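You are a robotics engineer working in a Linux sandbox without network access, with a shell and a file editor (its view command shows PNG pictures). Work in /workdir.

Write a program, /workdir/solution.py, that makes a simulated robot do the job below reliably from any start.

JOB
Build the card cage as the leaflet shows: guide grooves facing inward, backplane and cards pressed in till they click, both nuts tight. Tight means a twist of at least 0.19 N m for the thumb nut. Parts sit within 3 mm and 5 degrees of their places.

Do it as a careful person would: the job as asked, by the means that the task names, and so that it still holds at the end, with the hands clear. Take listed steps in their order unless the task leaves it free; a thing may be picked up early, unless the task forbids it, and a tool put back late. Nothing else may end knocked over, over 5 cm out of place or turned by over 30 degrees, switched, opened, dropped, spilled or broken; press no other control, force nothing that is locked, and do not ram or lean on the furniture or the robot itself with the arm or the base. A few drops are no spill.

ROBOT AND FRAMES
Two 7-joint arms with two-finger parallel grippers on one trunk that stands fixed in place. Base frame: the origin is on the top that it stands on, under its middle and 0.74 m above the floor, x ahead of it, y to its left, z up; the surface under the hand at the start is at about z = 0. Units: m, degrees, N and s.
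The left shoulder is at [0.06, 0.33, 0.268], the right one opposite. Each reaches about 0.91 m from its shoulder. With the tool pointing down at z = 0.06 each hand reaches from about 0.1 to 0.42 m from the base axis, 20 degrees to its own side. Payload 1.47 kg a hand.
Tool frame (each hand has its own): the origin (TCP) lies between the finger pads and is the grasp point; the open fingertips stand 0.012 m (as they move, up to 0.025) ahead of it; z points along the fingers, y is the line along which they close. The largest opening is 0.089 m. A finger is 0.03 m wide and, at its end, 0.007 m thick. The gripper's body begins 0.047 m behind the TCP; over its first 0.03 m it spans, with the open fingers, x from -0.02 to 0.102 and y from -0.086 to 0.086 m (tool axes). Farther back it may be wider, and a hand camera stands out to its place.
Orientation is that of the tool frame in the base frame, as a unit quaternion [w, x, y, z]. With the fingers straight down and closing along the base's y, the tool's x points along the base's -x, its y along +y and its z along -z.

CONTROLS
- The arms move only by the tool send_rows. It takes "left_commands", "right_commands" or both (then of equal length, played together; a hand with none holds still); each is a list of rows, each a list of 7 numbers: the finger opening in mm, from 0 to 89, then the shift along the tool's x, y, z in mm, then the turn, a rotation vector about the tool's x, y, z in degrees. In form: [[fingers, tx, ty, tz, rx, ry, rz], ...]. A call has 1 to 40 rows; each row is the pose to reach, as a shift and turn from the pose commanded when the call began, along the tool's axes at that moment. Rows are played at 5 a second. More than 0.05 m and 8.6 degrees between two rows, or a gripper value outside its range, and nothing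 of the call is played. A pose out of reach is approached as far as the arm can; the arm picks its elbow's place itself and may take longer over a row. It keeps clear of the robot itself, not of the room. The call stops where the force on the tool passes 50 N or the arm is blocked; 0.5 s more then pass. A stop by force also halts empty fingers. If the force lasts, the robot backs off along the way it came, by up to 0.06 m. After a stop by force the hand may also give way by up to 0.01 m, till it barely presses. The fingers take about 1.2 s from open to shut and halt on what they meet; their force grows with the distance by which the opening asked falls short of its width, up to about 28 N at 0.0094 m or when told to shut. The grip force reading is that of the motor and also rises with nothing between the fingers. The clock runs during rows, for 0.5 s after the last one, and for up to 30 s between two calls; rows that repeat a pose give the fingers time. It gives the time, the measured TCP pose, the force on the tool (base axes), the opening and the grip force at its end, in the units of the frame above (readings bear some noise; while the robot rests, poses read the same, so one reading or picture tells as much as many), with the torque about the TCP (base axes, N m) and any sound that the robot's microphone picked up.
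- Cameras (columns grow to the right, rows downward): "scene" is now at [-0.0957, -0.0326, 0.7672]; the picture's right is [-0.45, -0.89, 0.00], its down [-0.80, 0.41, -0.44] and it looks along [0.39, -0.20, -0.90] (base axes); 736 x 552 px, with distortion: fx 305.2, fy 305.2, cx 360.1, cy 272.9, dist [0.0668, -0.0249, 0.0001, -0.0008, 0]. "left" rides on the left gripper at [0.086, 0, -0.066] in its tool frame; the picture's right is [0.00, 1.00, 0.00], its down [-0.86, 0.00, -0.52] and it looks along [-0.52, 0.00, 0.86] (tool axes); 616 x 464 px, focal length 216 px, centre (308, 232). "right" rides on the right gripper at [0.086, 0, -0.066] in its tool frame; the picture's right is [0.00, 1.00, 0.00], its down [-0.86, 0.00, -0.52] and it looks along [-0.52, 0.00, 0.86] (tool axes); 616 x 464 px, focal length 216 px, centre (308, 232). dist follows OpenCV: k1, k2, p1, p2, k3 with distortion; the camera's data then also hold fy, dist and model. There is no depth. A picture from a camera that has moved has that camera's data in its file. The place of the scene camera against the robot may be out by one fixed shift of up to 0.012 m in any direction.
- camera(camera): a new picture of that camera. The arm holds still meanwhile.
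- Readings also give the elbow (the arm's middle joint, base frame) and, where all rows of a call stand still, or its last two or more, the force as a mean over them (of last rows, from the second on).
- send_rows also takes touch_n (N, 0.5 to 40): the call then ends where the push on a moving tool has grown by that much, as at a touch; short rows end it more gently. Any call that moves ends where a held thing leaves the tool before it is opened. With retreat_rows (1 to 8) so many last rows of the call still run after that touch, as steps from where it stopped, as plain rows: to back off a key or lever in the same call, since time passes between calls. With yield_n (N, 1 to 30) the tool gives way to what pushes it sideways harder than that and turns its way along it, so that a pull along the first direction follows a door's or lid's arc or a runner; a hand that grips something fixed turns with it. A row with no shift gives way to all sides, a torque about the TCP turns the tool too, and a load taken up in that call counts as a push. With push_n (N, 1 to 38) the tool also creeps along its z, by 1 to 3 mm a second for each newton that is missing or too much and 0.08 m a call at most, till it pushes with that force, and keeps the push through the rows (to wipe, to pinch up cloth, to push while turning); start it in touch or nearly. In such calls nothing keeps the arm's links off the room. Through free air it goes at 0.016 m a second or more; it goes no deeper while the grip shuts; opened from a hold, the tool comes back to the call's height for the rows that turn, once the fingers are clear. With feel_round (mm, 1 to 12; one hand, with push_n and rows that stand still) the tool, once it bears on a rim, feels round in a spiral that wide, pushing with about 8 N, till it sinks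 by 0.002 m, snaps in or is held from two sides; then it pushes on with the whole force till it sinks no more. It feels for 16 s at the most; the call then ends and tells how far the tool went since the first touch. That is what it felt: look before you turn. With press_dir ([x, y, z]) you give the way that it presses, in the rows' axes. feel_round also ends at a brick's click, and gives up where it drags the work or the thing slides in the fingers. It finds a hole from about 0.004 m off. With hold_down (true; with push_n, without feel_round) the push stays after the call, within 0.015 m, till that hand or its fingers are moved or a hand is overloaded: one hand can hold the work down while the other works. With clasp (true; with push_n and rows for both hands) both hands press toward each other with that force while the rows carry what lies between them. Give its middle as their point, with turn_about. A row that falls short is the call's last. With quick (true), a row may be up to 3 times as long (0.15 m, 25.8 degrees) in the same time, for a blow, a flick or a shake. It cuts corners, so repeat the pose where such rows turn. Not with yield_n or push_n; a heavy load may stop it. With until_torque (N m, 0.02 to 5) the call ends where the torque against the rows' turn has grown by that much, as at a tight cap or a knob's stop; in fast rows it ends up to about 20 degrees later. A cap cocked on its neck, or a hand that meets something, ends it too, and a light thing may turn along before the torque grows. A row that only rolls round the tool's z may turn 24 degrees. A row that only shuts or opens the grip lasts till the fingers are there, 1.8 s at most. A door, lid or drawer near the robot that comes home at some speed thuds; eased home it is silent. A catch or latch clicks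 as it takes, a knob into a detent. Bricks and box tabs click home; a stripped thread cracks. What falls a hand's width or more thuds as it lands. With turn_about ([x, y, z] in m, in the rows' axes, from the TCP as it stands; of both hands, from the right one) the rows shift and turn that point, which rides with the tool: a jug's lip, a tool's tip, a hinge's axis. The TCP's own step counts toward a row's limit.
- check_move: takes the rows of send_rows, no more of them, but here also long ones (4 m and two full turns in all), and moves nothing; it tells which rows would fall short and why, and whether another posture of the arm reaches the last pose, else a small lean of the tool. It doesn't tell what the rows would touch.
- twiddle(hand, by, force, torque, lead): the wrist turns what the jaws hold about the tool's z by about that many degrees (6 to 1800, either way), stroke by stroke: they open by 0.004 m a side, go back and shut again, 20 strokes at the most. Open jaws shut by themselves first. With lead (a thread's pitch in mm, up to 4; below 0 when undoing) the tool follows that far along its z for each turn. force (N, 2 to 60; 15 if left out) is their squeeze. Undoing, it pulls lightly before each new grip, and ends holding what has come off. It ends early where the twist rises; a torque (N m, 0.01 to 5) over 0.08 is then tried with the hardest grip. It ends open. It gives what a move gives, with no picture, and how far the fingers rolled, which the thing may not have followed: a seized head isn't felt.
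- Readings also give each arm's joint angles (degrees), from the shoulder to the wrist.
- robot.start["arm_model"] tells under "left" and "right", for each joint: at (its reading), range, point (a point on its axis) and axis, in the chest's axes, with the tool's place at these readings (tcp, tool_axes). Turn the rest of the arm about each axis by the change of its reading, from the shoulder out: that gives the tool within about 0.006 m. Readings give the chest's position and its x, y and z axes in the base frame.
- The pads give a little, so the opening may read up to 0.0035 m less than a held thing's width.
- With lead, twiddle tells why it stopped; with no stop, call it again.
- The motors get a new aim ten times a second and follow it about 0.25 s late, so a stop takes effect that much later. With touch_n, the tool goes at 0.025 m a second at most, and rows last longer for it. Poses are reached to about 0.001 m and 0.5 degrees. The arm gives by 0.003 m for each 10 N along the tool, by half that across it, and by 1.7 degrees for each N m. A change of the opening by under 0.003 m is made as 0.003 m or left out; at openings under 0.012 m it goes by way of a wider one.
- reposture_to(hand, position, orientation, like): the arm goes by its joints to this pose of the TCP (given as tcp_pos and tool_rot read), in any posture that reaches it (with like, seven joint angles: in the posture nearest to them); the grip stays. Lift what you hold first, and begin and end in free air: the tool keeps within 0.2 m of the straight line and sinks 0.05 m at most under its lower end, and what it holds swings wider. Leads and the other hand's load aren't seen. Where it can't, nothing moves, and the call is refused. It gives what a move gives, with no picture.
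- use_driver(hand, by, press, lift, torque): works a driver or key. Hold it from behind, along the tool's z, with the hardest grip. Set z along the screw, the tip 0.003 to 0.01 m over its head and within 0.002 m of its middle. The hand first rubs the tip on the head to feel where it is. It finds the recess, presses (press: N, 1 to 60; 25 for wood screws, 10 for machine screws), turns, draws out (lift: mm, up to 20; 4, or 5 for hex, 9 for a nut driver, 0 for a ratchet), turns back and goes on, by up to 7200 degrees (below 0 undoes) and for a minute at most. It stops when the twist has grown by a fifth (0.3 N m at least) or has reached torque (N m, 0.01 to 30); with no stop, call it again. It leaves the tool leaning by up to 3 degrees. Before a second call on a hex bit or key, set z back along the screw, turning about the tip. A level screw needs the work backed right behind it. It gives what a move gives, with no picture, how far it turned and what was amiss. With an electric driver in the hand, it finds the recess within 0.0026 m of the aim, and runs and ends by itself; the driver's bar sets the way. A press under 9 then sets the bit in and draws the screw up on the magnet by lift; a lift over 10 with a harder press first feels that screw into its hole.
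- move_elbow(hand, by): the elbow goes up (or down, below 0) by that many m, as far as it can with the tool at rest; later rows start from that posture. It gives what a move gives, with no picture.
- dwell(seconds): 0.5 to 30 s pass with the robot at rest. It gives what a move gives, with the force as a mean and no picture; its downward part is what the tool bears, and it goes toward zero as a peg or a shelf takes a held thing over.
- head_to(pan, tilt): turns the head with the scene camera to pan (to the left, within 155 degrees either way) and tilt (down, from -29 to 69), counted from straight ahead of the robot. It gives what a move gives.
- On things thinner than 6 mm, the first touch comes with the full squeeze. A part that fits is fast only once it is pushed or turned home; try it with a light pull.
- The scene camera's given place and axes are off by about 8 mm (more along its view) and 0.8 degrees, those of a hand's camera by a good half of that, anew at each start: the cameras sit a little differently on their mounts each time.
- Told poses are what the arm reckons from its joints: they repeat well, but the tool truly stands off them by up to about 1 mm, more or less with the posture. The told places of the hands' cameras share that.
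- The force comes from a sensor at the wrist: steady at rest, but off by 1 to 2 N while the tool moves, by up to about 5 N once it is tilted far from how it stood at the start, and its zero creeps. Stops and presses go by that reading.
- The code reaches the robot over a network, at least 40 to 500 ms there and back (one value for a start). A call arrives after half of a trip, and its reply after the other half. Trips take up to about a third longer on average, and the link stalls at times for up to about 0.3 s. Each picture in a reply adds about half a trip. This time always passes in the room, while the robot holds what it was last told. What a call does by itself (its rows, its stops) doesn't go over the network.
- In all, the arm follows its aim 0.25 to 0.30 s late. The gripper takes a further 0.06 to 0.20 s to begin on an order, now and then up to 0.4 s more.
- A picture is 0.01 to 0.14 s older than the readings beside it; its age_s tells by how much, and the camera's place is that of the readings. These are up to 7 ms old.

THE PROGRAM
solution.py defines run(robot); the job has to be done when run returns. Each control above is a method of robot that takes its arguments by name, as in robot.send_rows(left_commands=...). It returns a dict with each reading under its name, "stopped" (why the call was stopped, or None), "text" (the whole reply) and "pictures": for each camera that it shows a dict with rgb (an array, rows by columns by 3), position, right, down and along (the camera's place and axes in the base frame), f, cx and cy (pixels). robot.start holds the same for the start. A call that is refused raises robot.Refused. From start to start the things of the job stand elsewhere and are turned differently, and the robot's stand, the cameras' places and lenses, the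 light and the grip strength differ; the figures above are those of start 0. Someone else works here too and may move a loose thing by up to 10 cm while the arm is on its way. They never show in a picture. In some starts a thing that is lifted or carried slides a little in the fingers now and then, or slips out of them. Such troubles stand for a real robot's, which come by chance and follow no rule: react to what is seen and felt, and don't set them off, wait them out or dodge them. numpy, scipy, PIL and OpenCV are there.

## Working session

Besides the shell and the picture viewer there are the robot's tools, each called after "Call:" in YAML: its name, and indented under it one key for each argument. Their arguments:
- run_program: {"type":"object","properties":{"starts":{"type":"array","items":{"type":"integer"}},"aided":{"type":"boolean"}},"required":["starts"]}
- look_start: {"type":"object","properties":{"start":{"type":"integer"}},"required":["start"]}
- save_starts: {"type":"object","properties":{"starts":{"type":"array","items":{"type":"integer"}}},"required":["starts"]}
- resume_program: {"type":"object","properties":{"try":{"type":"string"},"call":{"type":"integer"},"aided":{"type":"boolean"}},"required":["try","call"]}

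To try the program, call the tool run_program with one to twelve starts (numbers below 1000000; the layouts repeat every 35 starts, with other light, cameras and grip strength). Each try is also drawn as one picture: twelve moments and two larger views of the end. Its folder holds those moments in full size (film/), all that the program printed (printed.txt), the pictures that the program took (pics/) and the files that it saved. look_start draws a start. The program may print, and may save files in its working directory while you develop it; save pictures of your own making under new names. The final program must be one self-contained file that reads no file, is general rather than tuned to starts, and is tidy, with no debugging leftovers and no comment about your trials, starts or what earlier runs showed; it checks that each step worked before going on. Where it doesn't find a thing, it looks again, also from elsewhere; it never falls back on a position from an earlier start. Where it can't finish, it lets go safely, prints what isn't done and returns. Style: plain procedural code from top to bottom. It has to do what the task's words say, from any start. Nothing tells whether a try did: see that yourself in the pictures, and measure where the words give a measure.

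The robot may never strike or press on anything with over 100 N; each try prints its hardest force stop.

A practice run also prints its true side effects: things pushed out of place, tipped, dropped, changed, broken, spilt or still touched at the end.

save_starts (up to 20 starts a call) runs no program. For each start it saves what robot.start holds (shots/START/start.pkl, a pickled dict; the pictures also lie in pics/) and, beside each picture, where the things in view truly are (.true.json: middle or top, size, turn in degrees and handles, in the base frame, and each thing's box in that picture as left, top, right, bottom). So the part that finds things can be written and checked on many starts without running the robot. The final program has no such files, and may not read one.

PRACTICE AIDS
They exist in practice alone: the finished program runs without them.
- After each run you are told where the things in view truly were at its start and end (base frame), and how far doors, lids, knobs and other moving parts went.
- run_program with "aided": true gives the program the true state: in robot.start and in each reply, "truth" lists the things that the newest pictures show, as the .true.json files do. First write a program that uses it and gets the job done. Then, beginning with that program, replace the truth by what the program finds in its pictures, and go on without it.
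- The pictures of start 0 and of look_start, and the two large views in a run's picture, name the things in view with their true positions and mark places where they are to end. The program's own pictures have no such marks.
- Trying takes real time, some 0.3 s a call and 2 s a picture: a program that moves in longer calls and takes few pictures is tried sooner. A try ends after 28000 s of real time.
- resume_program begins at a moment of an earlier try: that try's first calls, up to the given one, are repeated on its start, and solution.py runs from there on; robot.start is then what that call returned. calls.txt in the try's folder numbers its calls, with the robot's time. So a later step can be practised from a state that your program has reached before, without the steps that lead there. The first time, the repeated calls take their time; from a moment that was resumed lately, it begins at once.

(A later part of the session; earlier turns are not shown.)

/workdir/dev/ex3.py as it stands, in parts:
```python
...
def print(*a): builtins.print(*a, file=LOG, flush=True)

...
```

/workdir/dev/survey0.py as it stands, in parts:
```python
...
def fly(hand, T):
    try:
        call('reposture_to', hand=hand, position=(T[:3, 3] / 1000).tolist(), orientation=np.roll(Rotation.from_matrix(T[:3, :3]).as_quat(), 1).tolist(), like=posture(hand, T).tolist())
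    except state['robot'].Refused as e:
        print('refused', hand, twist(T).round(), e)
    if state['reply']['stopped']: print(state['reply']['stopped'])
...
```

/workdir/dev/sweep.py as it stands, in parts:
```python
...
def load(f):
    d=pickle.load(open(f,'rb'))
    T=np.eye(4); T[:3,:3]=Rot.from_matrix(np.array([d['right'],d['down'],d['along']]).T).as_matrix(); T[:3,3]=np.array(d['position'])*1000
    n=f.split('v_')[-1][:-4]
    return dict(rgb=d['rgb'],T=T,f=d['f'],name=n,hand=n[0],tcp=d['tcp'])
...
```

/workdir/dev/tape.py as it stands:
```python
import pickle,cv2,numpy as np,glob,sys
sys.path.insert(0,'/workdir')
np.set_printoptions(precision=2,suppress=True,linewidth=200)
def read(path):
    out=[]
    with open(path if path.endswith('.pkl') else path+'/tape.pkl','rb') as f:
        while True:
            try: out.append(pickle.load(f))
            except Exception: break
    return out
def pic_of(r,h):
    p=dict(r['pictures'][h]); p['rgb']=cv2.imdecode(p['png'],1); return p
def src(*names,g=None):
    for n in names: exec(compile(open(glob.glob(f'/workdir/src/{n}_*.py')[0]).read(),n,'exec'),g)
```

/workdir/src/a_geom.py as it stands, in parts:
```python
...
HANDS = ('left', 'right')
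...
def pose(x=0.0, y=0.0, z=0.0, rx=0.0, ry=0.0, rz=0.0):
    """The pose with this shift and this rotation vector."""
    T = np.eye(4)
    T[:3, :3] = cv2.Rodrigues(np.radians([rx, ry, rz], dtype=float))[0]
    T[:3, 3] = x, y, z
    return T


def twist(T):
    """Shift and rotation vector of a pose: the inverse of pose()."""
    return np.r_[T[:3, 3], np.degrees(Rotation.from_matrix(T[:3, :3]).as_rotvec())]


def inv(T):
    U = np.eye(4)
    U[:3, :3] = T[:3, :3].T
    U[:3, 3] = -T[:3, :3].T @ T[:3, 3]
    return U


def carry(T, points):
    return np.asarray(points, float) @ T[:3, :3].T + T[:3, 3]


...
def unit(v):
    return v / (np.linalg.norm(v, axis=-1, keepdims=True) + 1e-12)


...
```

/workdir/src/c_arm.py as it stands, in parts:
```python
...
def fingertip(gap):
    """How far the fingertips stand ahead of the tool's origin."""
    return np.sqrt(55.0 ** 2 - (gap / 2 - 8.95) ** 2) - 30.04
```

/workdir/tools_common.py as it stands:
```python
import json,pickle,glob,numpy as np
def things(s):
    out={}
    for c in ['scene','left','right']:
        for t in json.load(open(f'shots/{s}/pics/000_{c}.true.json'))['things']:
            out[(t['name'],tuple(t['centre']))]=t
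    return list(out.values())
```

View /tmp/m.png

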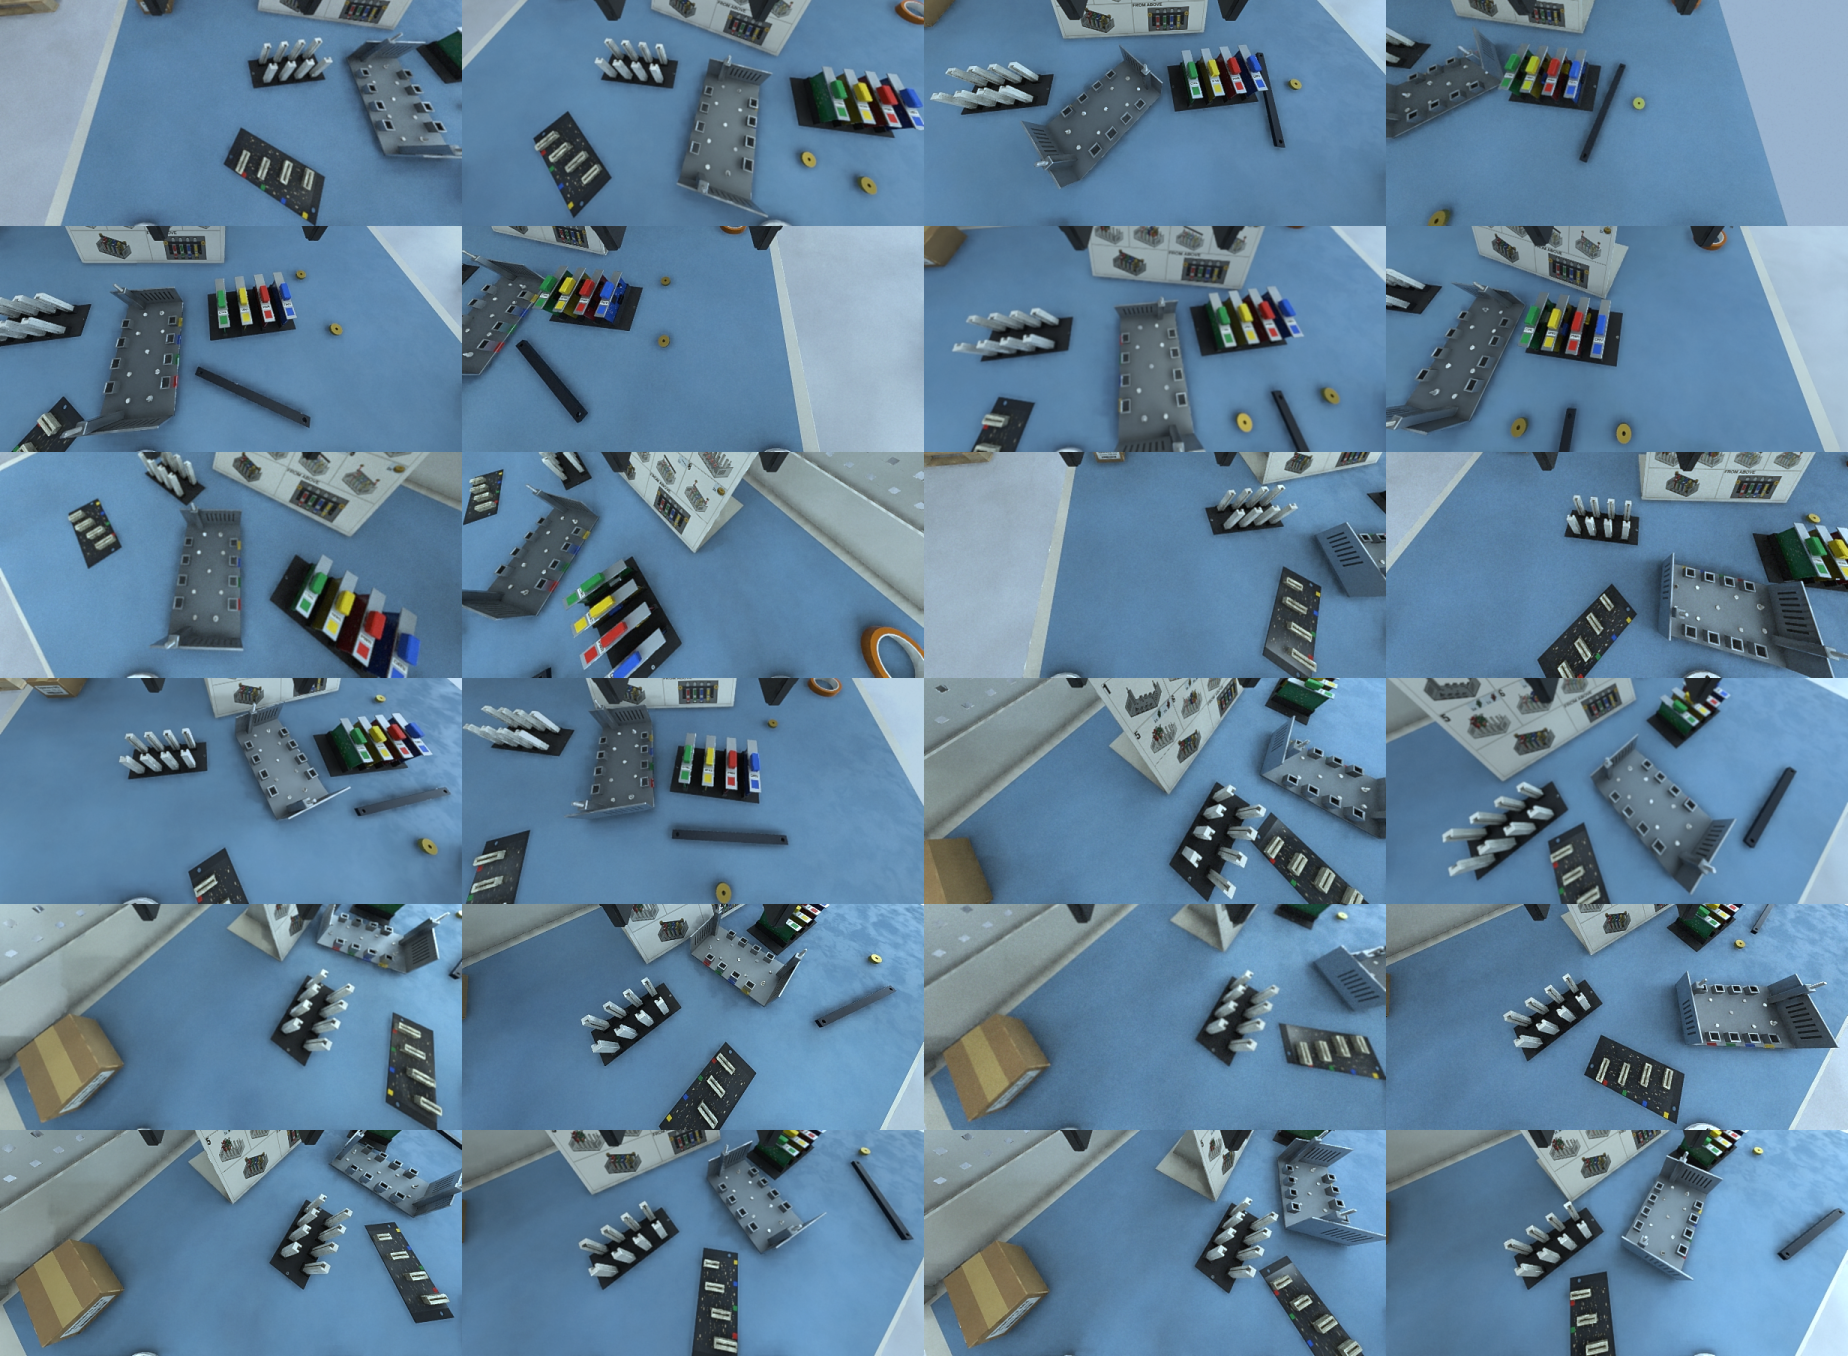

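```bash
cd /workdir && cp -r src src_v0 && cat > src/b_shape.py <<'E'


# ---------------------------------------------------------------- shapes
# A shape has edges, which are fitted to pictures; boxes, which hide edges and must not be run into; and spots
# of colour, by which it is found. An edge is (start, end, normal of its face, shade, radius): shade +1 or -1
# tells that its face is the brighter or the darker side; with a radius it is a flank of a rod about that line.

def polygon(corners, shade=0):
    corners = np.array(corners, float)
    normal = unit(np.cross(corners, np.roll(corners, -1, 0)).sum(0))
    return [(a, b, normal, shade, 0.0) for a, b in zip(corners, np.roll(corners, -1, 0))]


def patch(axis, side, level, u0, u1, v0, v1, shade=0):
    """A rectangle square to an axis and facing to one side of it."""
    corners = [np.roll([level, u, v], axis) for u, v in ((u0, v0), (u1, v0), (u1, v1), (u0, v1))]
    return polygon(corners[::side], shade)


def lid(x, y, z, width, depth, shade=0):
    return patch(2, 1, z, x - width / 2, x + width / 2, y - depth / 2, y + depth / 2, shade)


def disc(x, y, z, radius, shade=0):
    angles = np.linspace(0, 2 * np.pi, 17)[:-1]
    return polygon([(x + 1.02 * radius * np.cos(a), y + 1.02 * radius * np.sin(a), z) for a in angles], shade)


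def rod(x, y, z0, z1, radius, shade=0):
    return [(np.array([x, y, z0]), np.array([x, y, z1]), np.zeros(3), shade * s, radius * s) for s in (1, -1)]


def box(x, y, z0, z1, width, depth):
    return np.array([[x - width / 2, y - depth / 2, z0], [x + width / 2, y + depth / 2, z1]])


def outline(block, shade=0):
    """The edges of a box, each to be used only where it stands against the background."""
    edges = []
    for axis in range(3):
        u, v = (axis + 1) % 3, (axis + 2) % 3
        for side, level in ((-1, block[0, axis]), (1, block[1, axis])):
            edges += [edge[:4] + (np.nan,) for edge in patch(axis, side, level, *block[:, u], *block[:, v], shade)]
    return edges


def spots(colour, z, xs, ys):
    return colour, z, np.array([(x, y) for x in xs for y in ys], float)


def surround(width, depth):
    """Spots of bare mat round a footprint."""
    xs, ys = np.linspace(-width / 2, width / 2, 9), np.linspace(-depth / 2, depth / 2, 5)
    return 'mat', 3, np.array([(x, y) for x in xs for y in ys if x in xs[[0, -1]] or y in ys[[0, -1]]])


def shape(edges, boxes, colours=(), step=2.5):
    rows = []
    for a, b, normal, shade, radius in edges:
        count = max(1, int(np.linalg.norm(b - a) / step + 0.37))
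        rows += [np.r_[a + (b - a) * (k + 0.5) / count, unit(b - a), normal, shade, radius] for k in range(count)]
    return {'edges': np.array(rows).reshape(-1, 11), 'boxes': np.array(boxes, float), 'colours': colours}


# ---------------------------------------------------------------- the things of the kit
# Each has its origin under its middle. The front of the cage, with the colour marks, is toward -y.

COLOURS = ('red', 'green', 'blue', 'yellow')
SLOTS = (-60, -20, 20, 60)
RACK_SLOTS = (-66, -22, 22, 66)
CONNECTORS = ((-16, 38), (-6, 34), (9, 36), (19, 30))
STUDS = ((-104, 30), (104, 30))


def cage_shape():
    floor = box(0, 0, 0, 6.4, 230, 135.2)
    edges, boxes = [edge for edge in lid(0, 0, 6.4, 224, 135.2) if edge[0][1] == edge[1][1]], [floor]
    for x, y in ((0, 0), (84, 20), (-84, 20), (40, 28), (40, -28), (-40, 28), (-40, -28)):
        edges += disc(x, y, 14, 4, 1)
    for x in SLOTS:
        for y in (-52, 52):
            edges += lid(x, y, 27, 20, 18, 1) + lid(x, y, 25.2, 15, 13, -1)
            boxes.append(box(x, y, 6.4, 24.7, 20, 18))
    for x, y in STUDS:
        side = np.sign(x)
        wall, post = box(113.5 * side, 0, 0, 83, 3, 135.2), box(x, y, 6.4, 100.5, 14, 14)
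        edges += outline(wall) + lid(x, y, 100.5, 14, 14) + rod(x, y, 105, 125, 3, 1) + disc(x, y, 128, 2.4, 1)
        for vent in range(-50, 11, 10):
            edges += patch(0, -side, 112 * side, vent - 2, vent + 2, 28, 68, -1)
            edges += patch(0, side, 115 * side, vent - 2, vent + 2, 28, 68, -1)
        boxes += [wall, post, box(x, y, 100.5, 127, 4, 4)]
    return shape(edges, boxes, [spots('steel', 3, range(-70, 71, 20), (-16, 16)), spots('black', 26, SLOTS, (-52, 52)),
                                spots('steel', 26, (-40, 0, 40), (-50, 50)), surround(270, 190)])


def board_shape():
    plate = box(0, 0, 0, 1.6, 184, 78)
    edges, boxes = outline(plate, -1) + disc(84, -20, 1.6, 3.2) + disc(-84, -20, 1.6, 3.2), [plate]
    for x, (y, length) in zip(SLOTS, CONNECTORS):
        boxes.append(box(x, y, 1.6, 14.6, 12, length))
        edges += outline(boxes[-1], 1) + lid(x, y, 13.1, 2.4, length - 5.4, -1) + lid(x + 12, -34, 1.6, 7.3, 7.3, 1)
    light = np.array([(x + dx, y + dy) for x, (y, _) in zip(SLOTS, CONNECTORS) for dx in (-3, 3) for dy in (-10, 0, 10)])
    return shape(edges, boxes, [spots('black', 3, (-84, -40, 0, 40, 84), (-22, 0, 22)), ('white', 13, light),
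                                surround(210, 104)])


def holder_shape():
    plate = box(0, 0, 0, 4, 190, 80)
    boxes = [plate] + [box(x, y, 4, 15.5, 20, 18) for x in SLOTS for y in (-26, 26)]
    return shape(outline(plate, -1) + disc(89, 0, 4.5, 2.8, 1) + disc(-89, 0, 4.5, 2.8, 1), boxes,
                 [spots('black', 3, range(-80, 81, 20), (-30, 0, 30)), spots('white', 88, SLOTS, (-26, 26)),
                  surround(220, 110)])


def guide_shape():
    body = box(0, 0, 0, 88, 14, 12)
    return shape(outline(body, 1), [body], step=2.0)


def rack_shape():
    plate = box(0, 0, 0, 4, 203, 117)
    boxes = [plate] + [box(x, 0, 4, 28, 9, 107) for x in RACK_SLOTS]
    return shape(outline(plate, -1) + disc(96, 0, 4.5, 2.8, 1) + disc(-96, 0, 4.5, 2.8, 1), boxes,
                 [spots('vivid', 99, RACK_SLOTS, (-10, 0, 10)), spots('vivid', 88, RACK_SLOTS, (-40,)),
                  spots('steel', 88, RACK_SLOTS, (34, 42)), surround(240, 150)])


def card_shape():
    boxes = [box(0, 0, 9, 78.5, 1.6, 100), box(0, 0, 78.5, 81.4, 19.5, 107), box(0, 0, 81.4, 97, 12.4, 33.5)]
    return shape(outline(boxes[0]) + outline(boxes[1]) + outline(boxes[2]) + lid(0, -40, 81.4, 14, 16), boxes, step=2.0)


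def bar_shape():
    body = box(0, 0, 0, 12, 228, 16)
    return shape(outline(body, -1) + disc(104, 0, 12, 3.7) + disc(-104, 0, 12, 3.7), [body],
                 [spots('black', 13, range(-105, 106, 10), (0,)), spots('mat', 3, range(-100, 101, 20), (-26, 26)),
                  spots('mat', 3, (-134, 134), (0,))])


def nut_shape():
    return shape(disc(0, 0, 14, 12.5) + disc(0, 0, 14, 3.25, -1) + rod(0, 0, 1, 13, 12.5), [box(0, 0, 0, 13.8, 17, 17)],
                 [spots('yellow', 13, (-5, 5), (-5, 5)), surround(50, 50)], step=1.5)


def fingers_shape(gap):
    """The finger pads, in the tool frame."""
    pads = [box(0, side * (gap / 2 + 3.5), fingertip(gap) - 37, fingertip(gap), 30, 7) for side in (1, -1)]
    edges = [edge for pad in pads for edge in outline(pad, -1) if max(edge[0][2], edge[1][2]) > pad[0, 2]]
    return shape(edges, pads, step=1.5)


def gripper_boxes(gap):
    """Fingers, links, body and camera, in the tool frame."""
    tip, half = fingertip(gap), gap / 2
    boxes = [box(0, 0, -150, -47, 76, 104), box(70, 0, -100, -47, 64, 44)]
    for side in (1, -1):
        boxes += [box(0, side * (half + 3.5), tip - 37, tip, 30, 7),
                  box(0, side * (half + 10), tip - 55, tip - 30, 32, 20),
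                  box(0, side * (30 + 0.4 * gap), -60, tip - 48, 36, 50)]
    return np.array(boxes)
E
cat > src/d_see.py <<'E'


# ---------------------------------------------------------------- what is known of the room
# Each thing has a shape and a pose; the pose counts from what it rides on: the bench (None), a thing or a hand.

state = {}
things = {}


def put(name, T, base=None):
    """Notes that the thing is at this pose of the base frame and from now on rides on the base."""
    things[name].update(base=base, pose=inv(where(base)) @ T)


def where(name):
    if name is None:
        return np.eye(4)
    if name in HANDS:
        return state['tool'][name]
    return where(things[name]['base']) @ things[name]['pose']


def family(name):
    """The thing and all that rides on it."""
    return [name] + [member for other in things if things[other]['base'] == name for member in family(other)]


def blocks(T, boxes):
    """Boxes given in a frame, as the poses of their middles and their half sizes."""
    frames = np.repeat(T[None], len(boxes), 0)
    frames[:, :3, 3] = carry(T, boxes.mean(1))
    return frames, (boxes[:, 1] - boxes[:, 0]) / 2


def joined(parts):
    parts = list(parts) + [(np.zeros((0, 4, 4)), np.zeros((0, 3)))]
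    return np.concatenate([part[0] for part in parts]), np.concatenate([part[1] for part in parts])


def solids(names):
    return joined(blocks(where(name), things[name]['shape']['boxes']) for name in names)


# ---------------------------------------------------------------- pictures

MOUNT = pose(86.45, 0, -66.1, ry=-31.147) @ pose(rz=90)


def make_view(hand, picture, gap):
    camera = np.eye(4)
    camera[:3, :3] = Rotation.from_matrix(np.array([picture[k] for k in ('right', 'down', 'along')]).T).as_matrix()
    camera[:3, 3] = np.array(picture['position']) * 1000
    smooth = cv2.GaussianBlur(picture['rgb'].astype(np.float32), (0, 0), 0.6)
    return {'hand': hand, 'camera': camera, 'tool': camera @ inv(MOUNT), 'gap': gap, 'rgb': picture['rgb'],
            'slopes': [cv2.Scharr(smooth, -1, dx, 1 - dx, scale=1 / 32) for dx in (1, 0)],
            'f': picture['f'], 'centre': np.array([picture['cx'], picture['cy']]) - 0.5}


def eye(view):
    """The camera's true pose: the told one, corrected for how it sits on its mount."""
    return view['camera'] @ state['mount'][view['hand']]


def project(view, X):
    return X[..., :2] / np.maximum(X[..., 2:], 1.0) * view['f'] + view['centre']


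def in_picture(view, pixels, margin):
    return (pixels > margin).all(-1) & (pixels < np.array(view['rgb'].shape[1::-1]) - 1 - margin).all(-1)


def hidden(origin, points, frames, halves):
    """Which sight lines from the origin to the points pass through one of the blocks."""
    start = np.einsum('bi,bij->bj', origin - frames[:, :3, 3], frames[:, :3, :3]).astype(np.float32)
    near, far = 0.0, 1.0
    for k in range(3):
        ray = ((points - origin) @ frames[:, :3, k].T).astype(np.float32) + 1e-6
        a, b = (-halves[:, k] - start[:, k]).astype(np.float32) / ray, (halves[:, k] - start[:, k]).astype(np.float32) / ray
        near, far = np.maximum(near, np.minimum(a, b)), np.minimum(far, np.maximum(a, b))
    return (near < far).any(1)


def visible_edges(name, view):
    """The edge samples of a thing and its riders that the view should show, in the thing's frame."""
    members, T, origin = family(name), where(name), eye(view)[:3, 3]
    rows = []
    for member in members:
        U, edges = where(member), things[member]['shape']['edges']
        rows.append(np.c_[carry(U, edges[:, :3]), edges[:, 3:6] @ U[:3, :3].T, edges[:, 6:9] @ U[:3, :3].T, edges[:, 9:]])
    point, along, normal, shade, radius = np.split(np.concatenate(rows), [3, 6, 9, 10], axis=1)
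    sight = unit(origin - point)
    point = point + np.nan_to_num(radius) * unit(np.cross(along, sight))
    seen = ((normal * sight).sum(1) > 0.1) | ~normal.any(1)
    seen &= ~np.isnan(radius[:, 0]) | ((np.cross(along, normal) * sight).sum(1) < 0.1)
    seen &= (abs((along * sight).sum(1)) < 0.97) & in_picture(view, project(view, carry(inv(eye(view)), point)), 4)
    seen = np.flatnonzero(seen & ((point - origin) @ eye(view)[:3, 2] > 25))
    own, others = solids(members), solids(other for other in things if other not in members)
    screens = [(own[0], own[1] - 0.2)]
    if name != 'fingers':
        screens += [(others[0], others[1] + 1.0), blocks(view['tool'], gripper_boxes(view['gap'])[[0, 2, 3, 4, 5, 6, 7]])]
    seen = seen[~hidden(origin, point[seen] + 1.5 * sight[seen], *joined(screens))]
    return carry(inv(T), point[seen]), along[seen] @ T[:3, :3], shade[seen, 0]


def trace(view, T, samples, reach):
    """Looks across each sample for edges in the picture.

    Returns their weights and offsets (pixels), and how the offsets change with the thing's and the camera's pose.
    """
    point, along, shade = samples
    U = inv(eye(view)) @ T
    X = carry(U, point)
    pixel = project(view, X)
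    tangent = unit(project(view, X + along @ U[:3, :3].T) - pixel)
    across = np.c_[tangent[:, 1], -tangent[:, 0]]
    steps = np.arange(-2 * reach - 1, 2 * reach + 2) / 2
    at = (pixel[:, None] + steps[:, None] * across[:, None]).astype(np.float32)
    gx, gy = (cv2.remap(slope, at, None, cv2.INTER_CUBIC) for slope in view['slopes'])
    rise = gx * across[:, None, :1] + gy * across[:, None, 1:]
    strength = np.sqrt((rise ** 2).mean(2))
    a, b, c = strength[:, :-2], strength[:, 1:-1], strength[:, 2:]
    square = ((rise ** 2).sum(2) > 0.8 * (gx ** 2 + gy ** 2).sum(2)) & (rise.sum(2) * shade[:, None] >= 0)
    weight = np.where((b >= a) & (b > c) & (b > 2) & square[:, 1:-1], b / (b + 5), 0)
    offset = steps[1:-1] + 0.25 * (a - c) / np.minimum(a - 2 * b + c, -1e-3)
    g = np.c_[across * view['f'], -(across * (pixel - view['centre'])).sum(1)] / X[:, 2:]
    h = g @ U[:3, :3]
    return weight, offset, np.c_[h, np.radians(np.cross(point, h))], -np.c_[g, np.radians(np.cross(X, g))]


def fit(pairs, spreads, mount_spread=(0,) * 6, search=True):
    """Moves things, and the camera on its mount, till their edges lie on those in the pictures.

    pairs lists (thing, view); spreads gives for each thing how unsure its six freedoms are, in its own axes.
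    Returns the share of the edge samples that were matched.
    """
    names, hand = list(spreads), pairs[0][1]['hand']
    spread = np.r_[np.ravel([spreads[name] for name in names]), mount_spread] + 1e-4
    total, chance = np.zeros(len(spread)), np.random.default_rng(0)
    for stage, width in enumerate((1.0, 0.35) * search + (0, 0, 0, 0)):
        if stage in (0, 2):
            samples = [visible_edges(name, view) for name, view in pairs]
        weights, offsets, slopes, reach = [], [], [], 24 if width else 4
        for (name, view), some in zip(pairs, samples):
            if len(some[0]):
                weight, offset, by_thing, by_mount = trace(view, where(name), some, reach)
                slope = np.zeros((len(weight), len(spread)))
                slope[:, 6 * names.index(name):][:, :6], slope[:, -6:] = by_thing, by_mount
                weights.append(weight), offsets.append(offset), slopes.append(slope)
        if sum(map(len, weights)) < 12:
            return 0.0
        weight, offset, slope = np.concatenate(weights), np.concatenate(offsets), np.concatenate(slopes)
        if width:
            step = best_shift(weight, slope, spread * width, chance)
        else:
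            scale = (1.5, 1.0, 0.7, 0.6)[stage - 2 * search]
            weight = weight / (1 + (offset / scale) ** 2) ** 2
            nearest = np.arange(len(weight)), weight.argmax(1)
            weight, offset = weight[nearest], offset[nearest]
            normal = slope.T @ (slope * weight[:, None]) + np.diag(spread ** -2)
            step = np.linalg.solve(normal, slope.T @ (weight * offset) - total / spread ** 2)
        total += step
        for k, name in enumerate(names):
            things[name]['pose'] = things[name]['pose'] @ pose(*step[6 * k:6 * k + 6])
        state['mount'][hand] = state['mount'][hand] @ pose(*step[-6:])
    return float(np.mean((weight > 0) & (abs(offset - slope @ step) < 0.9)))


def best_shift(weight, slope, spread, chance):
    """Of many random changes of pose, the one that lays most samples on edges."""
    some = chance.permutation(len(weight))[:600]
    weight, slope = weight[some], slope[some]
    shifts = chance.normal(size=(3000, len(spread))) * spread * chance.uniform(0.3, 1.3, (3000, 1))
    blur = 1.2 + 0.3 * np.sqrt((slope ** 2 @ spread ** 2).mean())
    cells = np.arange(weight.shape[1])
    merit = np.minimum(weight @ np.exp(-0.5 * ((cells[:, None] - cells) / blur) ** 2), 0.8)
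    cell = np.clip(np.rint(2 * shifts @ slope.T).astype(int) + len(cells) // 2, 0, len(cells) - 1)
    return shifts[merit[np.arange(len(some)), cell].sum(1).argmax()]
E
cat > dev/vt.py <<'E'
# offline vision test helpers
from tape import *
import time
src('a','b','c','d',g=globals())
from tools_common import things as truth_of
def views_of(d):
    V=[];gap={'left':89,'right':89}
    for n,a,r in read(d):
        if isinstance(r,str): continue
        if n=='camera': V.append(make_view(a['camera'],pic_of(r,a['camera']),gap[a['camera']]))
        elif 'left_finger_gap' in r: gap={h:r[h+'_finger_gap']*1000 for h in HANDS}
    return V
def reset():
    things.clear(); state.update(mount={h:np.eye(4) for h in HANDS},tool={h:np.eye(4) for h in HANDS})
def add(name,sh,T,base=None): things[name]={'shape':sh,'pose':T,'base':base}
def truth(s):
    tt=truth_of(s); out={}
    P=lambda t:pose(t['centre'][0]*1000,t['centre'][1]*1000,0,rz=t['yaw'])
    g=[t for t in tt if t['name']=='card guide']; out['nuts']=[P(t) for t in tt if t['name']=='thumb nut']
    for t in tt:
        k={'cage chassis':'cage','backplane':'board','hold-down bar':'bar'}.get(t['name'])
        if k: out[k]=P(t)
        if t['name']=='blue card': out['rack']=P(t)@pose(-66)
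    yaw=g[0]['yaw']; L=np.array([inv(pose(rz=yaw))@P(t) for t in g])[:,:2,3]; out['holder']=pose(rz=yaw)@pose(*(L.max(0)+L.min(0))/2)
    return out
def draw(view,names,s=1,im=None):
    im=cv2.resize(view['rgb'][:,:,::-1],None,fx=s,fy=s,interpolation=cv2.INTER_CUBIC) if im is None else im; allp=[]
    for n in names:
        sm=visible_edges(n,view)
        if not len(sm[0]): continue
        w,o,_,_=trace(view,where(n),sm,2); ok=((w>0)&(abs(o)<0.9)).any(1); px=project(view,carry(inv(eye(view))@where(n),sm[0])); allp.append(px)
        for u,k in zip(px,ok): cv2.circle(im,tuple(((u+0.5)*s*16-8).astype(int)),10,(0,255,0) if k else (0,0,255),-1,cv2.LINE_AA,4)
    view['px']=np.concatenate(allp) if allp else np.zeros((1,2))
    return im
def crop(view,im,s,m=10):
    lo=np.maximum(view['px'].min(0)-m,0)*s; hi=(view['px'].max(0)+m)*s
    return im[int(lo[1]):int(hi[1]),int(lo[0]):int(hi[0])][::-1,::-1].copy()
def stack(rows):
    rs=[]
    for r in rows:
        H=max(i.shape[0] for i in r); rs.append(np.hstack([cv2.copyMakeBorder(i,0,H-i.shape[0]+3,0,3,0) for i in r]))
    W=max(i.shape[1] for i in rs); return np.vstack([cv2.copyMakeBorder(i,0,0,0,W-i.shape[1],0) for i in rs])
E
cat > /tmp/t1.py <<'E'
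import sys; sys.path.insert(0,'/workdir/dev')
from vt import *
ims=[];out={}
for d in sorted(glob.glob('runs/010_*')):
    s=int(d.split('start')[1]); V=views_of(d); reset(); tr=truth(s); t0=time.time()
    for n,f in dict(cage=cage_shape,board=board_shape,holder=holder_shape,rack=rack_shape,bar=bar_shape).items(): add(n,f(),tr[n])
    for k,(x,y) in enumerate((x,y) for y in (26,-26) for x in SLOTS): add(f'g{k}',guide_shape(),pose(x,y,4,rz=0 if y>0 else 180),'holder')
    for k,x in enumerate(RACK_SLOTS): add(f'c{k}',card_shape(),pose(x,0,4),'rack')
    for h in HANDS:
        W=[v for v in V if v['hand']==h]; v=W[0]
        sil=make_view(h,dict(rgb=np.max([w['rgb'] for w in W],0),right=v['camera'][:3,0],down=v['camera'][:3,1],along=v['camera'][:3,2],position=v['camera'][:3,3]/1000,f=v['f'],cx=308,cy=232),v['gap'])
        add('fingers',fingers_shape(88.8),v['tool'])
        q0=fit([('fingers',sil)],{'fingers':[0]*6},(4,4,4,.3,.3,.3)); D0=twist(state['mount'][h])
        N=['cage','board','holder','rack','bar']
        q=[fit([(n,w) for w in W],{n:(3,3,0,0,0,1.5)}) for n in N]
        for it in range(2): q1=fit([(n,w) for w in W for n in N]+[('fingers',sil)],{**{n:(3,3,1,.2,.2,1.5) for n in N},'fingers':[0]*6},(3,3,3,.4,.4,.4),search=False)
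        print(s,h[0],f'{q0:.2f} {q1:.2f}',np.array(q),'D',twist(state['mount'][h]),'dD',twist(state['mount'][h])-D0,'cage',twist(inv(tr['cage'])@where('cage')),f'{time.time()-t0:.1f}')
        if len(ims)<8: ims.append(crop(sil,draw(sil,['fingers'],2),2))
        del things['fingers']
        if s==0 and h=='right': big=[crop(W[k],draw(W[k],N,2),2) for k in (2,)]
    out[s]=(dict(state['mount']),{n:where(n) for n in N})
pickle.dump(out,open('dev/cal010.pkl','wb'))
cv2.imwrite('/tmp/m.png',stack([ims[:3],ims[3:6],big]))
E
python3 /tmp/t1.py
```

```text
0 l 0.69 0.68 [0.42 0.6  0.63 0.56 0.77] D [ 1.   -2.56 -0.28 -0.15  0.06  0.15] dD [ 0.01 -0.56 -0.08 -0.19 -0.02 -0.08] cage [ 1.53  0.13 -1.17 -0.18 -0.03  0.56] 1.9
0 r 0.71 0.78 [0.41 0.35 0.46 0.43 0.5 ] D [-3.67  1.46 -3.53  0.4  -0.33 -0.3 ] dD [ 0.39  0.19 -0.41  0.34 -0.17 -0.02] cage [ 0.41 -0.48  1.22 -0.12  0.01  0.27] 4.2
13 l 0.70 0.83 [0.72 0.81 0.74 0.8  0.84] D [-1.65  1.64  2.42  0.12 -0.   -0.23] dD [-0.2  -0.12 -0.29  0.12  0.08 -0.03] cage [-0.33  1.31 -0.42 -0.03 -0.09 -0.43] 2.3
13 r 0.79 0.73 [0.51 0.42 0.63 0.6  0.86] D [-7.31 -1.39  6.56 -0.32 -0.09 -0.  ] dD [-0.17 -0.73  0.35 -0.34  0.05 -0.02] cage [ 0.92  1.26  1.71 -0.13  0.03 -0.13] 3.8
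14 l 0.69 0.79 [0.56 0.65 0.65 0.7  0.77] D [ 3.91 -2.22  1.38  0.15 -0.23 -0.02] dD [ 0.47 -0.25 -0.36  0.12 -0.2  -0.  ] cage [ 0.16 -0.4  -0.71 -0.09 -0.1   0.23] 2.4
14 r 0.73 0.72 [0.39 0.67 0.83 0.64 0.75] D [-3.26  3.09 -2.11  0.   -0.27  0.04] dD [ 0.36 -0.21 -0.23  0.04 -0.19 -0.03] cage [-1.96  3.2  -1.71  0.13 -0.1   1.19] 3.7
15 l 0.71 0.73 [0.73 0.67 0.62 0.73 0.64] D [-1.98  2.53 -5.4   0.02  0.04  0.14] dD [-0.04 -0.28 -0.31 -0.03 -0.03 -0.05] cage [-0.55  1.18 -0.37 -0.1   0.2   0.51] 2.6
15 r 0.80 0.72 [0.35 0.45 0.58 0.46 0.49] D [ 2.52  2.06  8.04 -0.22  0.43 -0.09] dD [-0.76 -0.76  0.3  -0.28  0.44  0.1 ] cage [-0.31 -0.94 -0.33 -0.48  0.08 -0.09] 4.2
17 l 0.71 0.77 [0.39 0.46 0.46 0.38 0.46] D [-0.24 -4.98  4.52  0.59  0.24 -0.18] dD [-0.54  0.37 -0.56  0.41  0.22 -0.06] cage [-0.92  1.83 -1.25  0.24  0.13 -0.13] 2.4
17 r 0.71 0.70 [0.34 0.39 0.46 0.46 0.53] D [0.39 1.22 0.23 0.27 0.46 0.16] dD [-0.7  -0.08 -0.39  0.25  0.32  0.06] cage [ 0.66  2.74 -0.98  0.69  0.16 -0.01] 4.1
2 l 0.70 0.72 [0.59 0.61 0.65 0.58 0.22] D [-3.75 -2.97 -0.59  0.19 -0.08  0.12] dD [ 0.14 -0.41 -0.6   0.14 -0.08  0.01] cage [ 0.63  0.53 -1.98  0.02  0.39 -0.03] 1.5
2 r 0.69 0.81 [0.61 0.62 0.71 0.53 0.56] D [ 0.95 -2.09 -8.43 -0.2  -0.43 -0.27] dD [ 0.58 -0.5   0.14 -0.14 -0.28 -0.07] cage [-0.64 -0.94  1.28  0.06 -0.03  0.14] 3.5
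23 l 0.70 0.82 [0.6  0.69 0.73 0.71 0.7 ] D [-1.12 -2.53 -2.21  0.22 -0.25 -0.45] dD [ 0.07 -0.12 -0.44  0.16 -0.07 -0.07] cage [ 0.05  0.97 -0.43 -0.02  0.   -0.13] 2.3
23 r 0.88 0.77 [0.51 0.58 0.57 0.6  0.64] D [ 1.38  5.5   5.04 -0.26 -0.4  -0.46] dD [ 0.4  -0.91  0.19 -0.38 -0.19 -0.01] cage [ 0.48 -0.79  0.99 -0.09 -0.1  -0.2 ] 4.4
26 l 0.47 0.75 [0.46 0.63 0.56 0.55 0.98] D [ 4.41 -3.5  10.41 -0.6  -0.04  0.04] dD [-0.04 -7.14  8.75 -0.55 -0.06  0.04] cage [ 0.17 -0.79  1.6  -0.24 -0.2   0.01] 2.1
26 r 0.79 0.74 [0.61 0.58 0.57 0.66 0.57] D [ 3.38  5.13  0.76  0.32 -0.05 -0.09] dD [-0.05  0.24 -0.22  0.2   0.03 -0.01] cage [-0.03 -1.75  1.5  -0.18 -0.08  0.02] 4.4
30 l 0.71 0.65 [0.38 0.52 0.51 0.52 0.85] D [-2.58 -0.2   4.7   0.28  0.35  0.36] dD [-0.34 -0.33 -0.48  0.18  0.17  0.08] cage [ 1.98 -0.32 -1.26 -0.15  0.11 -0.24] 1.9
30 r 0.81 0.80 [0.57 0.69 0.71 0.66 0.79] D [3.43 3.22 3.5  0.03 0.06 0.03] dD [-0.06 -0.47 -0.11  0.02  0.09  0.12] cage [-0.32 -0.2   1.72  0.06 -0.02  0.01] 3.8
31 l 0.77 0.66 [0.49 0.51 0.45 0.54 0.21] D [ 3.29  1.4   1.94  0.41 -0.04 -0.18] dD [-0.13 -0.09 -0.6   0.27  0.07  0.01] cage [ 0.68  1.5  -3.15  0.33 -0.17  0.36] 1.8
31 r 0.71 0.80 [0.37 0.33 0.46 0.47 0.54] D [-2.29 -1.7  -2.76  0.45 -0.06  0.36] dD [ 0.25  0.1  -0.51  0.41 -0.1   0.13] cage [-0.74  0.74  0.37  0.03  0.11  0.01] 3.6
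6 l 0.71 0.71 [0.38 0.38 0.41 0.55 0.55] D [ 0.6  -0.92  2.69  0.53 -0.14  0.18] dD [ 0.37  0.27 -0.75  0.46 -0.15  0.05] cage [ 0.94 -2.27 -1.    0.01 -0.02 -0.54] 2.0
6 r 0.70 0.78 [0.66 0.82 0.79 0.71 0.68] D [-1.12 -1.49  2.07 -0.19 -0.01 -0.06] dD [ 0.05 -0.79  0.14 -0.19  0.05  0.04] cage [ 0.14  0.16  1.74 -0.18  0.05 -0.57] 4.0
8 l 0.71 0.74 [0.59 0.81 0.79 0.72 0.76] D [ 0.36  1.42  1.18 -0.03  0.18  0.11] dD [-0.32 -0.41 -0.11 -0.    0.09 -0.04] cage [ 2.2  -0.29  1.27 -0.36  0.18  0.49] 1.7
8 r 0.70 0.81 [0.79 0.84 0.82 0.68 0.88] D [ 1.73 -0.81  0.21 -0.12 -0.19 -0.06] dD [ 0.29 -0.49 -0.12 -0.08 -0.12  0.  ] cage [ 1.   -0.68  1.31 -0.22  0.02  0.4 ] 3.7
```

View /tmp/m.png

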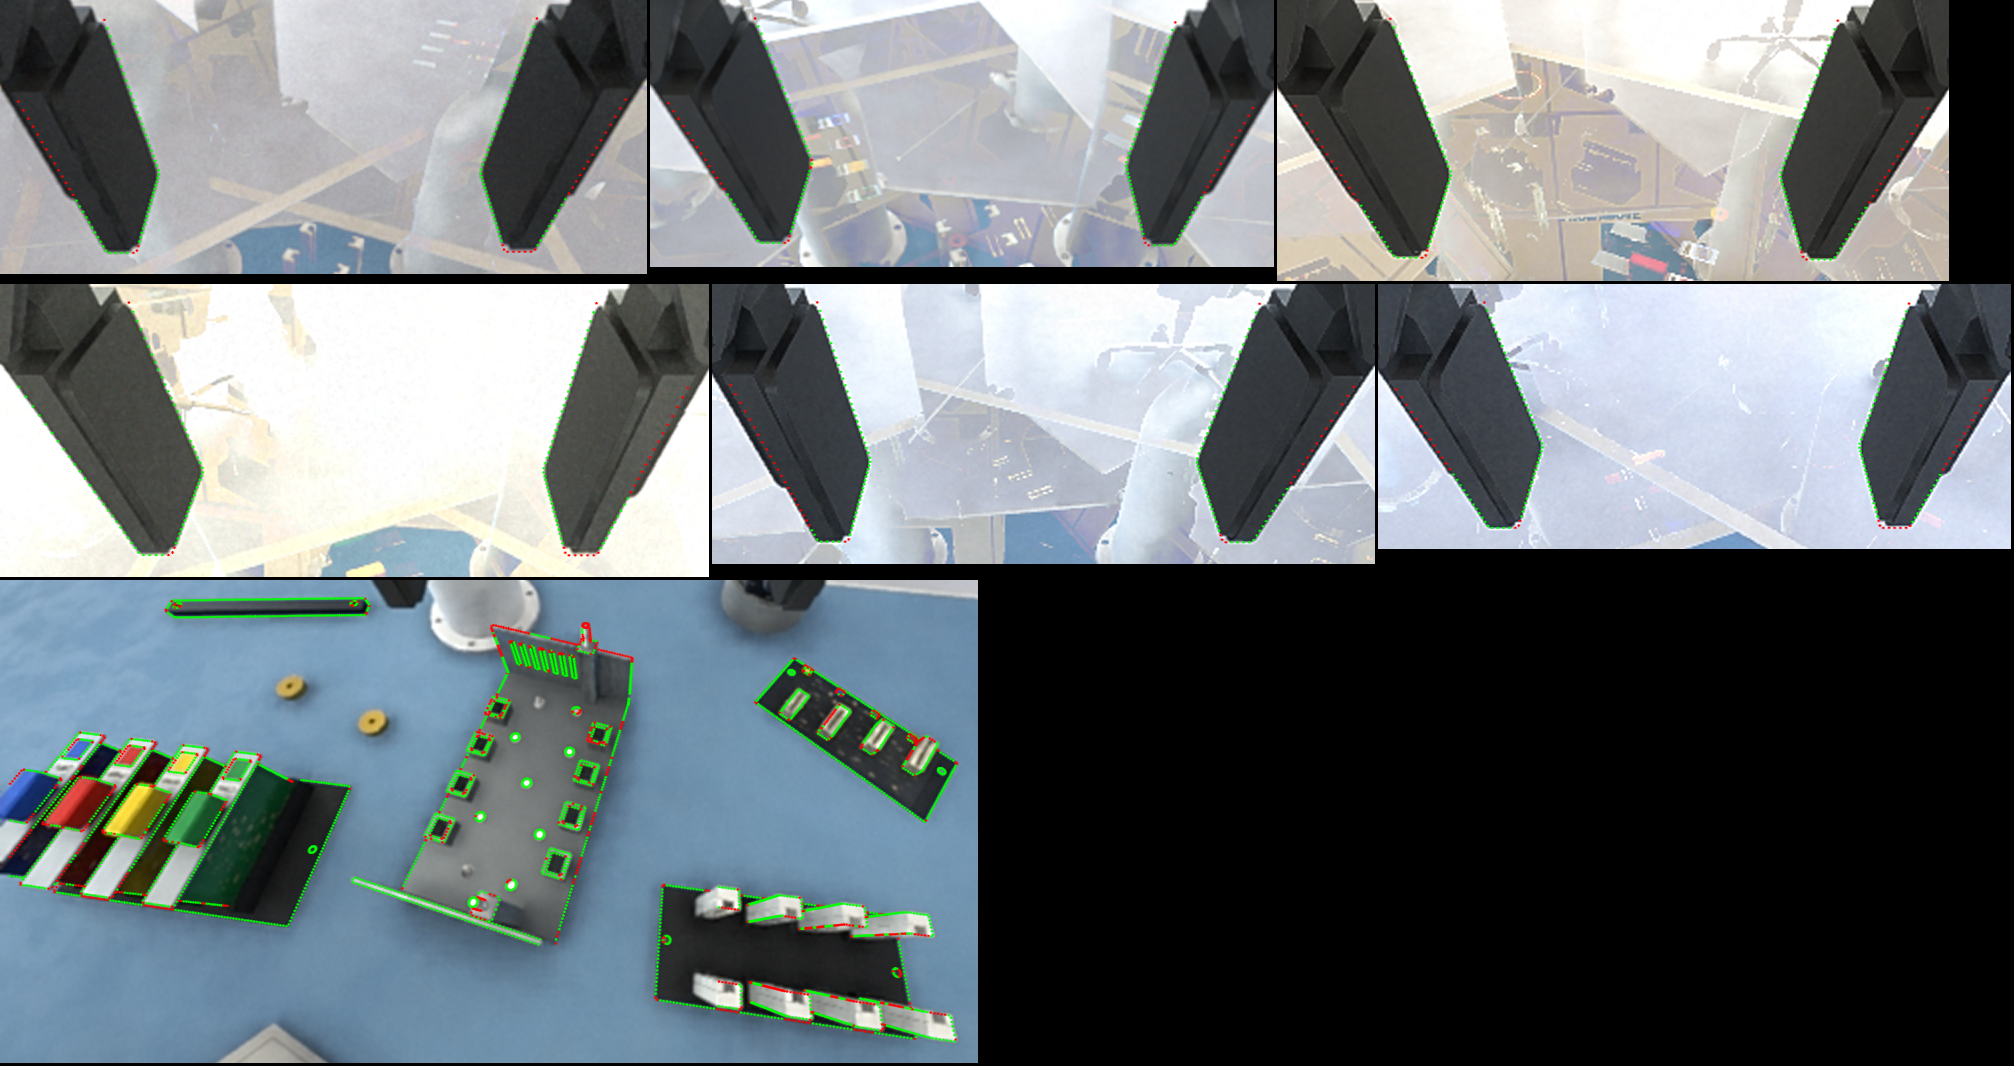

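```bash
cd /workdir && cat > /tmp/t2.py <<'E'
import sys; sys.path.insert(0,'/workdir/dev')
from vt import *
import collections
cal=pickle.load(open('dev/cal010.pkl','rb')); S=collections.defaultdict(list)
for d in sorted(glob.glob('runs/010_*')):
    s=int(d.split('start')[1]); V=views_of(d); reset(); tr=truth(s); state['mount'].update(cal[s][0])
    for n,f in dict(cage=cage_shape,board=board_shape,holder=holder_shape,rack=rack_shape,bar=bar_shape).items(): add(n,f(),cal[s][1][n])
    add('nut',nut_shape(),tr['nuts'][0])
    for k,(x,y) in enumerate((x,y) for y in (26,-26) for x in SLOTS): add(f'g{k}',guide_shape(),pose(x,y,4,rz=0 if y>0 else 180),'holder')
    for k,x in enumerate(RACK_SLOTS): add(f'c{k}',card_shape(),pose(x,0,4),'rack')
    for v in V:
        im=cv2.GaussianBlur(v['rgb'].astype(np.float32),(0,0),0.7)+6; px=im[:260:4,::4].reshape(-1,3)
        ok=(px[:,2]>1.12*px[:,0])&(px[:,1]>50)&(px[:,1]<px[:,2])&(px[:,1]>px[:,0]); L=np.log(im/np.median(px[ok],0))
        Fe=np.dstack([L.mean(2),L[...,0]-L[...,2],L[...,1]-(L[...,0]+L[...,2])/2])
        sc=joined([solids(things),blocks(v['tool'],gripper_boxes(89)[[0,2,3,4,5,6,7]])])
        for n in ['cage','board','holder','rack','bar','nut']:
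            for gi,(c,z,P) in enumerate(things[n]['shape']['colours']):
                W=carry(where(n),np.c_[P,np.full(len(P),z)]); X=carry(inv(eye(v)),W); p=project(v,X); o=eye(v)[:3,3]
                ok=in_picture(v,p,2)&(X[:,2]>50)&(np.linalg.norm(X,axis=1)<600)&~hidden(o,W+8*unit(o-W),*sc)
                for i in np.flatnonzero(ok): S[(n,gi,c)+((int(P[i,0]),) if c=='vivid' and gi==0 else ())].append(Fe[int(p[i,1]+.5),int(p[i,0]+.5)])
for k,l in S.items():
    q=np.percentile(l,[8,50,92],axis=0); print(k,len(l),'v',q[:,0],'warm',q[:,1],'green',q[:,2])
E
python3 /tmp/t2.py
```

```text
('cage', 0, 'steel') 1445 v [-0.41 -0.07  0.17] warm [0.3  0.34 0.39] green [-0.03 -0.02 -0.01]
('cage', 1, 'black') 748 v [-1.63 -1.12 -0.73] warm [0.23 0.31 0.38] green [-0.04 -0.02  0.01]
('cage', 2, 'steel') 567 v [-0.71 -0.28  0.09] warm [0.22 0.32 0.4 ] green [-0.03 -0.02 -0.01]
('cage', 3, 'mat') 1774 v [-0.29 -0.04  0.12] warm [-0.02  0.    0.04] green [-0.01 -0.    0.01]
('board', 0, 'black') 1267 v [-1.15 -0.93 -0.38] warm [0.14 0.35 0.49] green [-0.05 -0.03 -0.  ]
('board', 1, 'white') 2101 v [-0.01  0.22  0.42] warm [0.51 0.55 0.6 ] green [-0.    0.01  0.02]
('board', 2, 'mat') 1885 v [-0.1   0.01  0.12] warm [-0.02 -0.    0.02] green [-0.01  0.    0.01]
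('holder', 0, 'black') 1332 v [-1.57 -1.22 -0.73] warm [0.35 0.39 0.46] green [-0.06 -0.03 -0.  ]
('holder', 1, 'white') 764 v [0.02 0.44 0.62] warm [0.43 0.46 0.5 ] green [-0.03 -0.02 -0.01]
('holder', 2, 'mat') 2008 v [-0.15 -0.03  0.1 ] warm [-0.02  0.    0.04] green [-0.01 -0.    0.01]
('rack', 3, 'mat') 1370 v [-0.2  -0.05  0.07] warm [-0.02  0.    0.04] green [-0.01 -0.    0.01]
('bar', 0, 'black') 1094 v [-1.42 -0.87 -0.59] warm [0.1  0.2  0.31] green [-0.07 -0.05 -0.03]
('bar', 1, 'mat') 1071 v [-0.19 -0.03  0.12] warm [-0.02  0.    0.03] green [-0.01 -0.    0.01]
('bar', 2, 'mat') 95 v [-0.16  0.01  0.15] warm [-0.02  0.    0.04] green [-0.02 -0.    0.01]
('nut', 0, 'yellow') 208 v [-0.44 -0.01  0.2 ] warm [1.04 1.25 1.39] green [0.15 0.22 0.27]
('nut', 1, 'mat') 1223 v [-0.11 -0.    0.1 ] warm [-0.02 -0.    0.03] green [-0.01 -0.    0.01]
('rack', 0, 'vivid', -66) 241 v [-0.51 -0.36 -0.11] warm [0.05 0.13 0.22] green [0.5  0.7  0.81]
('rack', 0, 'vivid', -22) 221 v [-0.1   0.05  0.27] warm [1.32 1.81 2.08] green [0.31 0.54 0.67]
('rack', 0, 'vivid', 22) 206 v [-0.63 -0.43  0.03] warm [1.2  1.77 2.02] green [-0.65 -0.58 -0.4 ]
('rack', 0, 'vivid', 66) 194 v [-0.35 -0.2   0.08] warm [-0.97 -0.79 -0.34] green [-0.14 -0.12 -0.08]
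('rack', 1, 'vivid') 289 v [-0.5  -0.16  0.34] warm [-0.8   0.49  2.02] green [-0.59  0.14  0.73]
('rack', 2, 'steel') 562 v [-0.13  0.31  0.59] warm [0.31 0.36 0.44] green [-0.03 -0.03 -0.02]
```

```bash
cd /workdir && ls runs/010_start30/pics/*.png | tr '\n' ' ' | sed 's/runs.010_start30.pics.//g'; python3 - <<'E'
import sys; sys.path.insert(0,'/workdir/dev')
from vt import *
V=views_of('runs/010_start8')
ims=[]
for k in (0,4,5,6,9,11):
    im=V[k]['rgb'][:,:,::-1].copy()
    for x in range(0,616,50): cv2.putText(im,str(x),(x,10),0,0.3,(0,0,255)); 
    for y in range(0,464,50):
        cv2.putText(im,str(y),(0,y+4),0,0.3,(0,0,255))
        for x in range(0,616,50): cv2.circle(im,(x,y),1,(0,0,255),-1)
    cv2.putText(im,f'V{k}',(280,450),0,0.7,(0,0,255),2); ims.append(im)
cv2.imwrite('/tmp/m.png',stack([ims[:3],ims[3:]]))
E
```

```text
000_left.png 000_right.png 000_scene.png 010_left.png 013_left.png 015_left.png 017_left.png 020_left.png 022_left.png 032_right.png 035_right.png 037_right.png 039_right.png 042_right.png 044_right.png 
```

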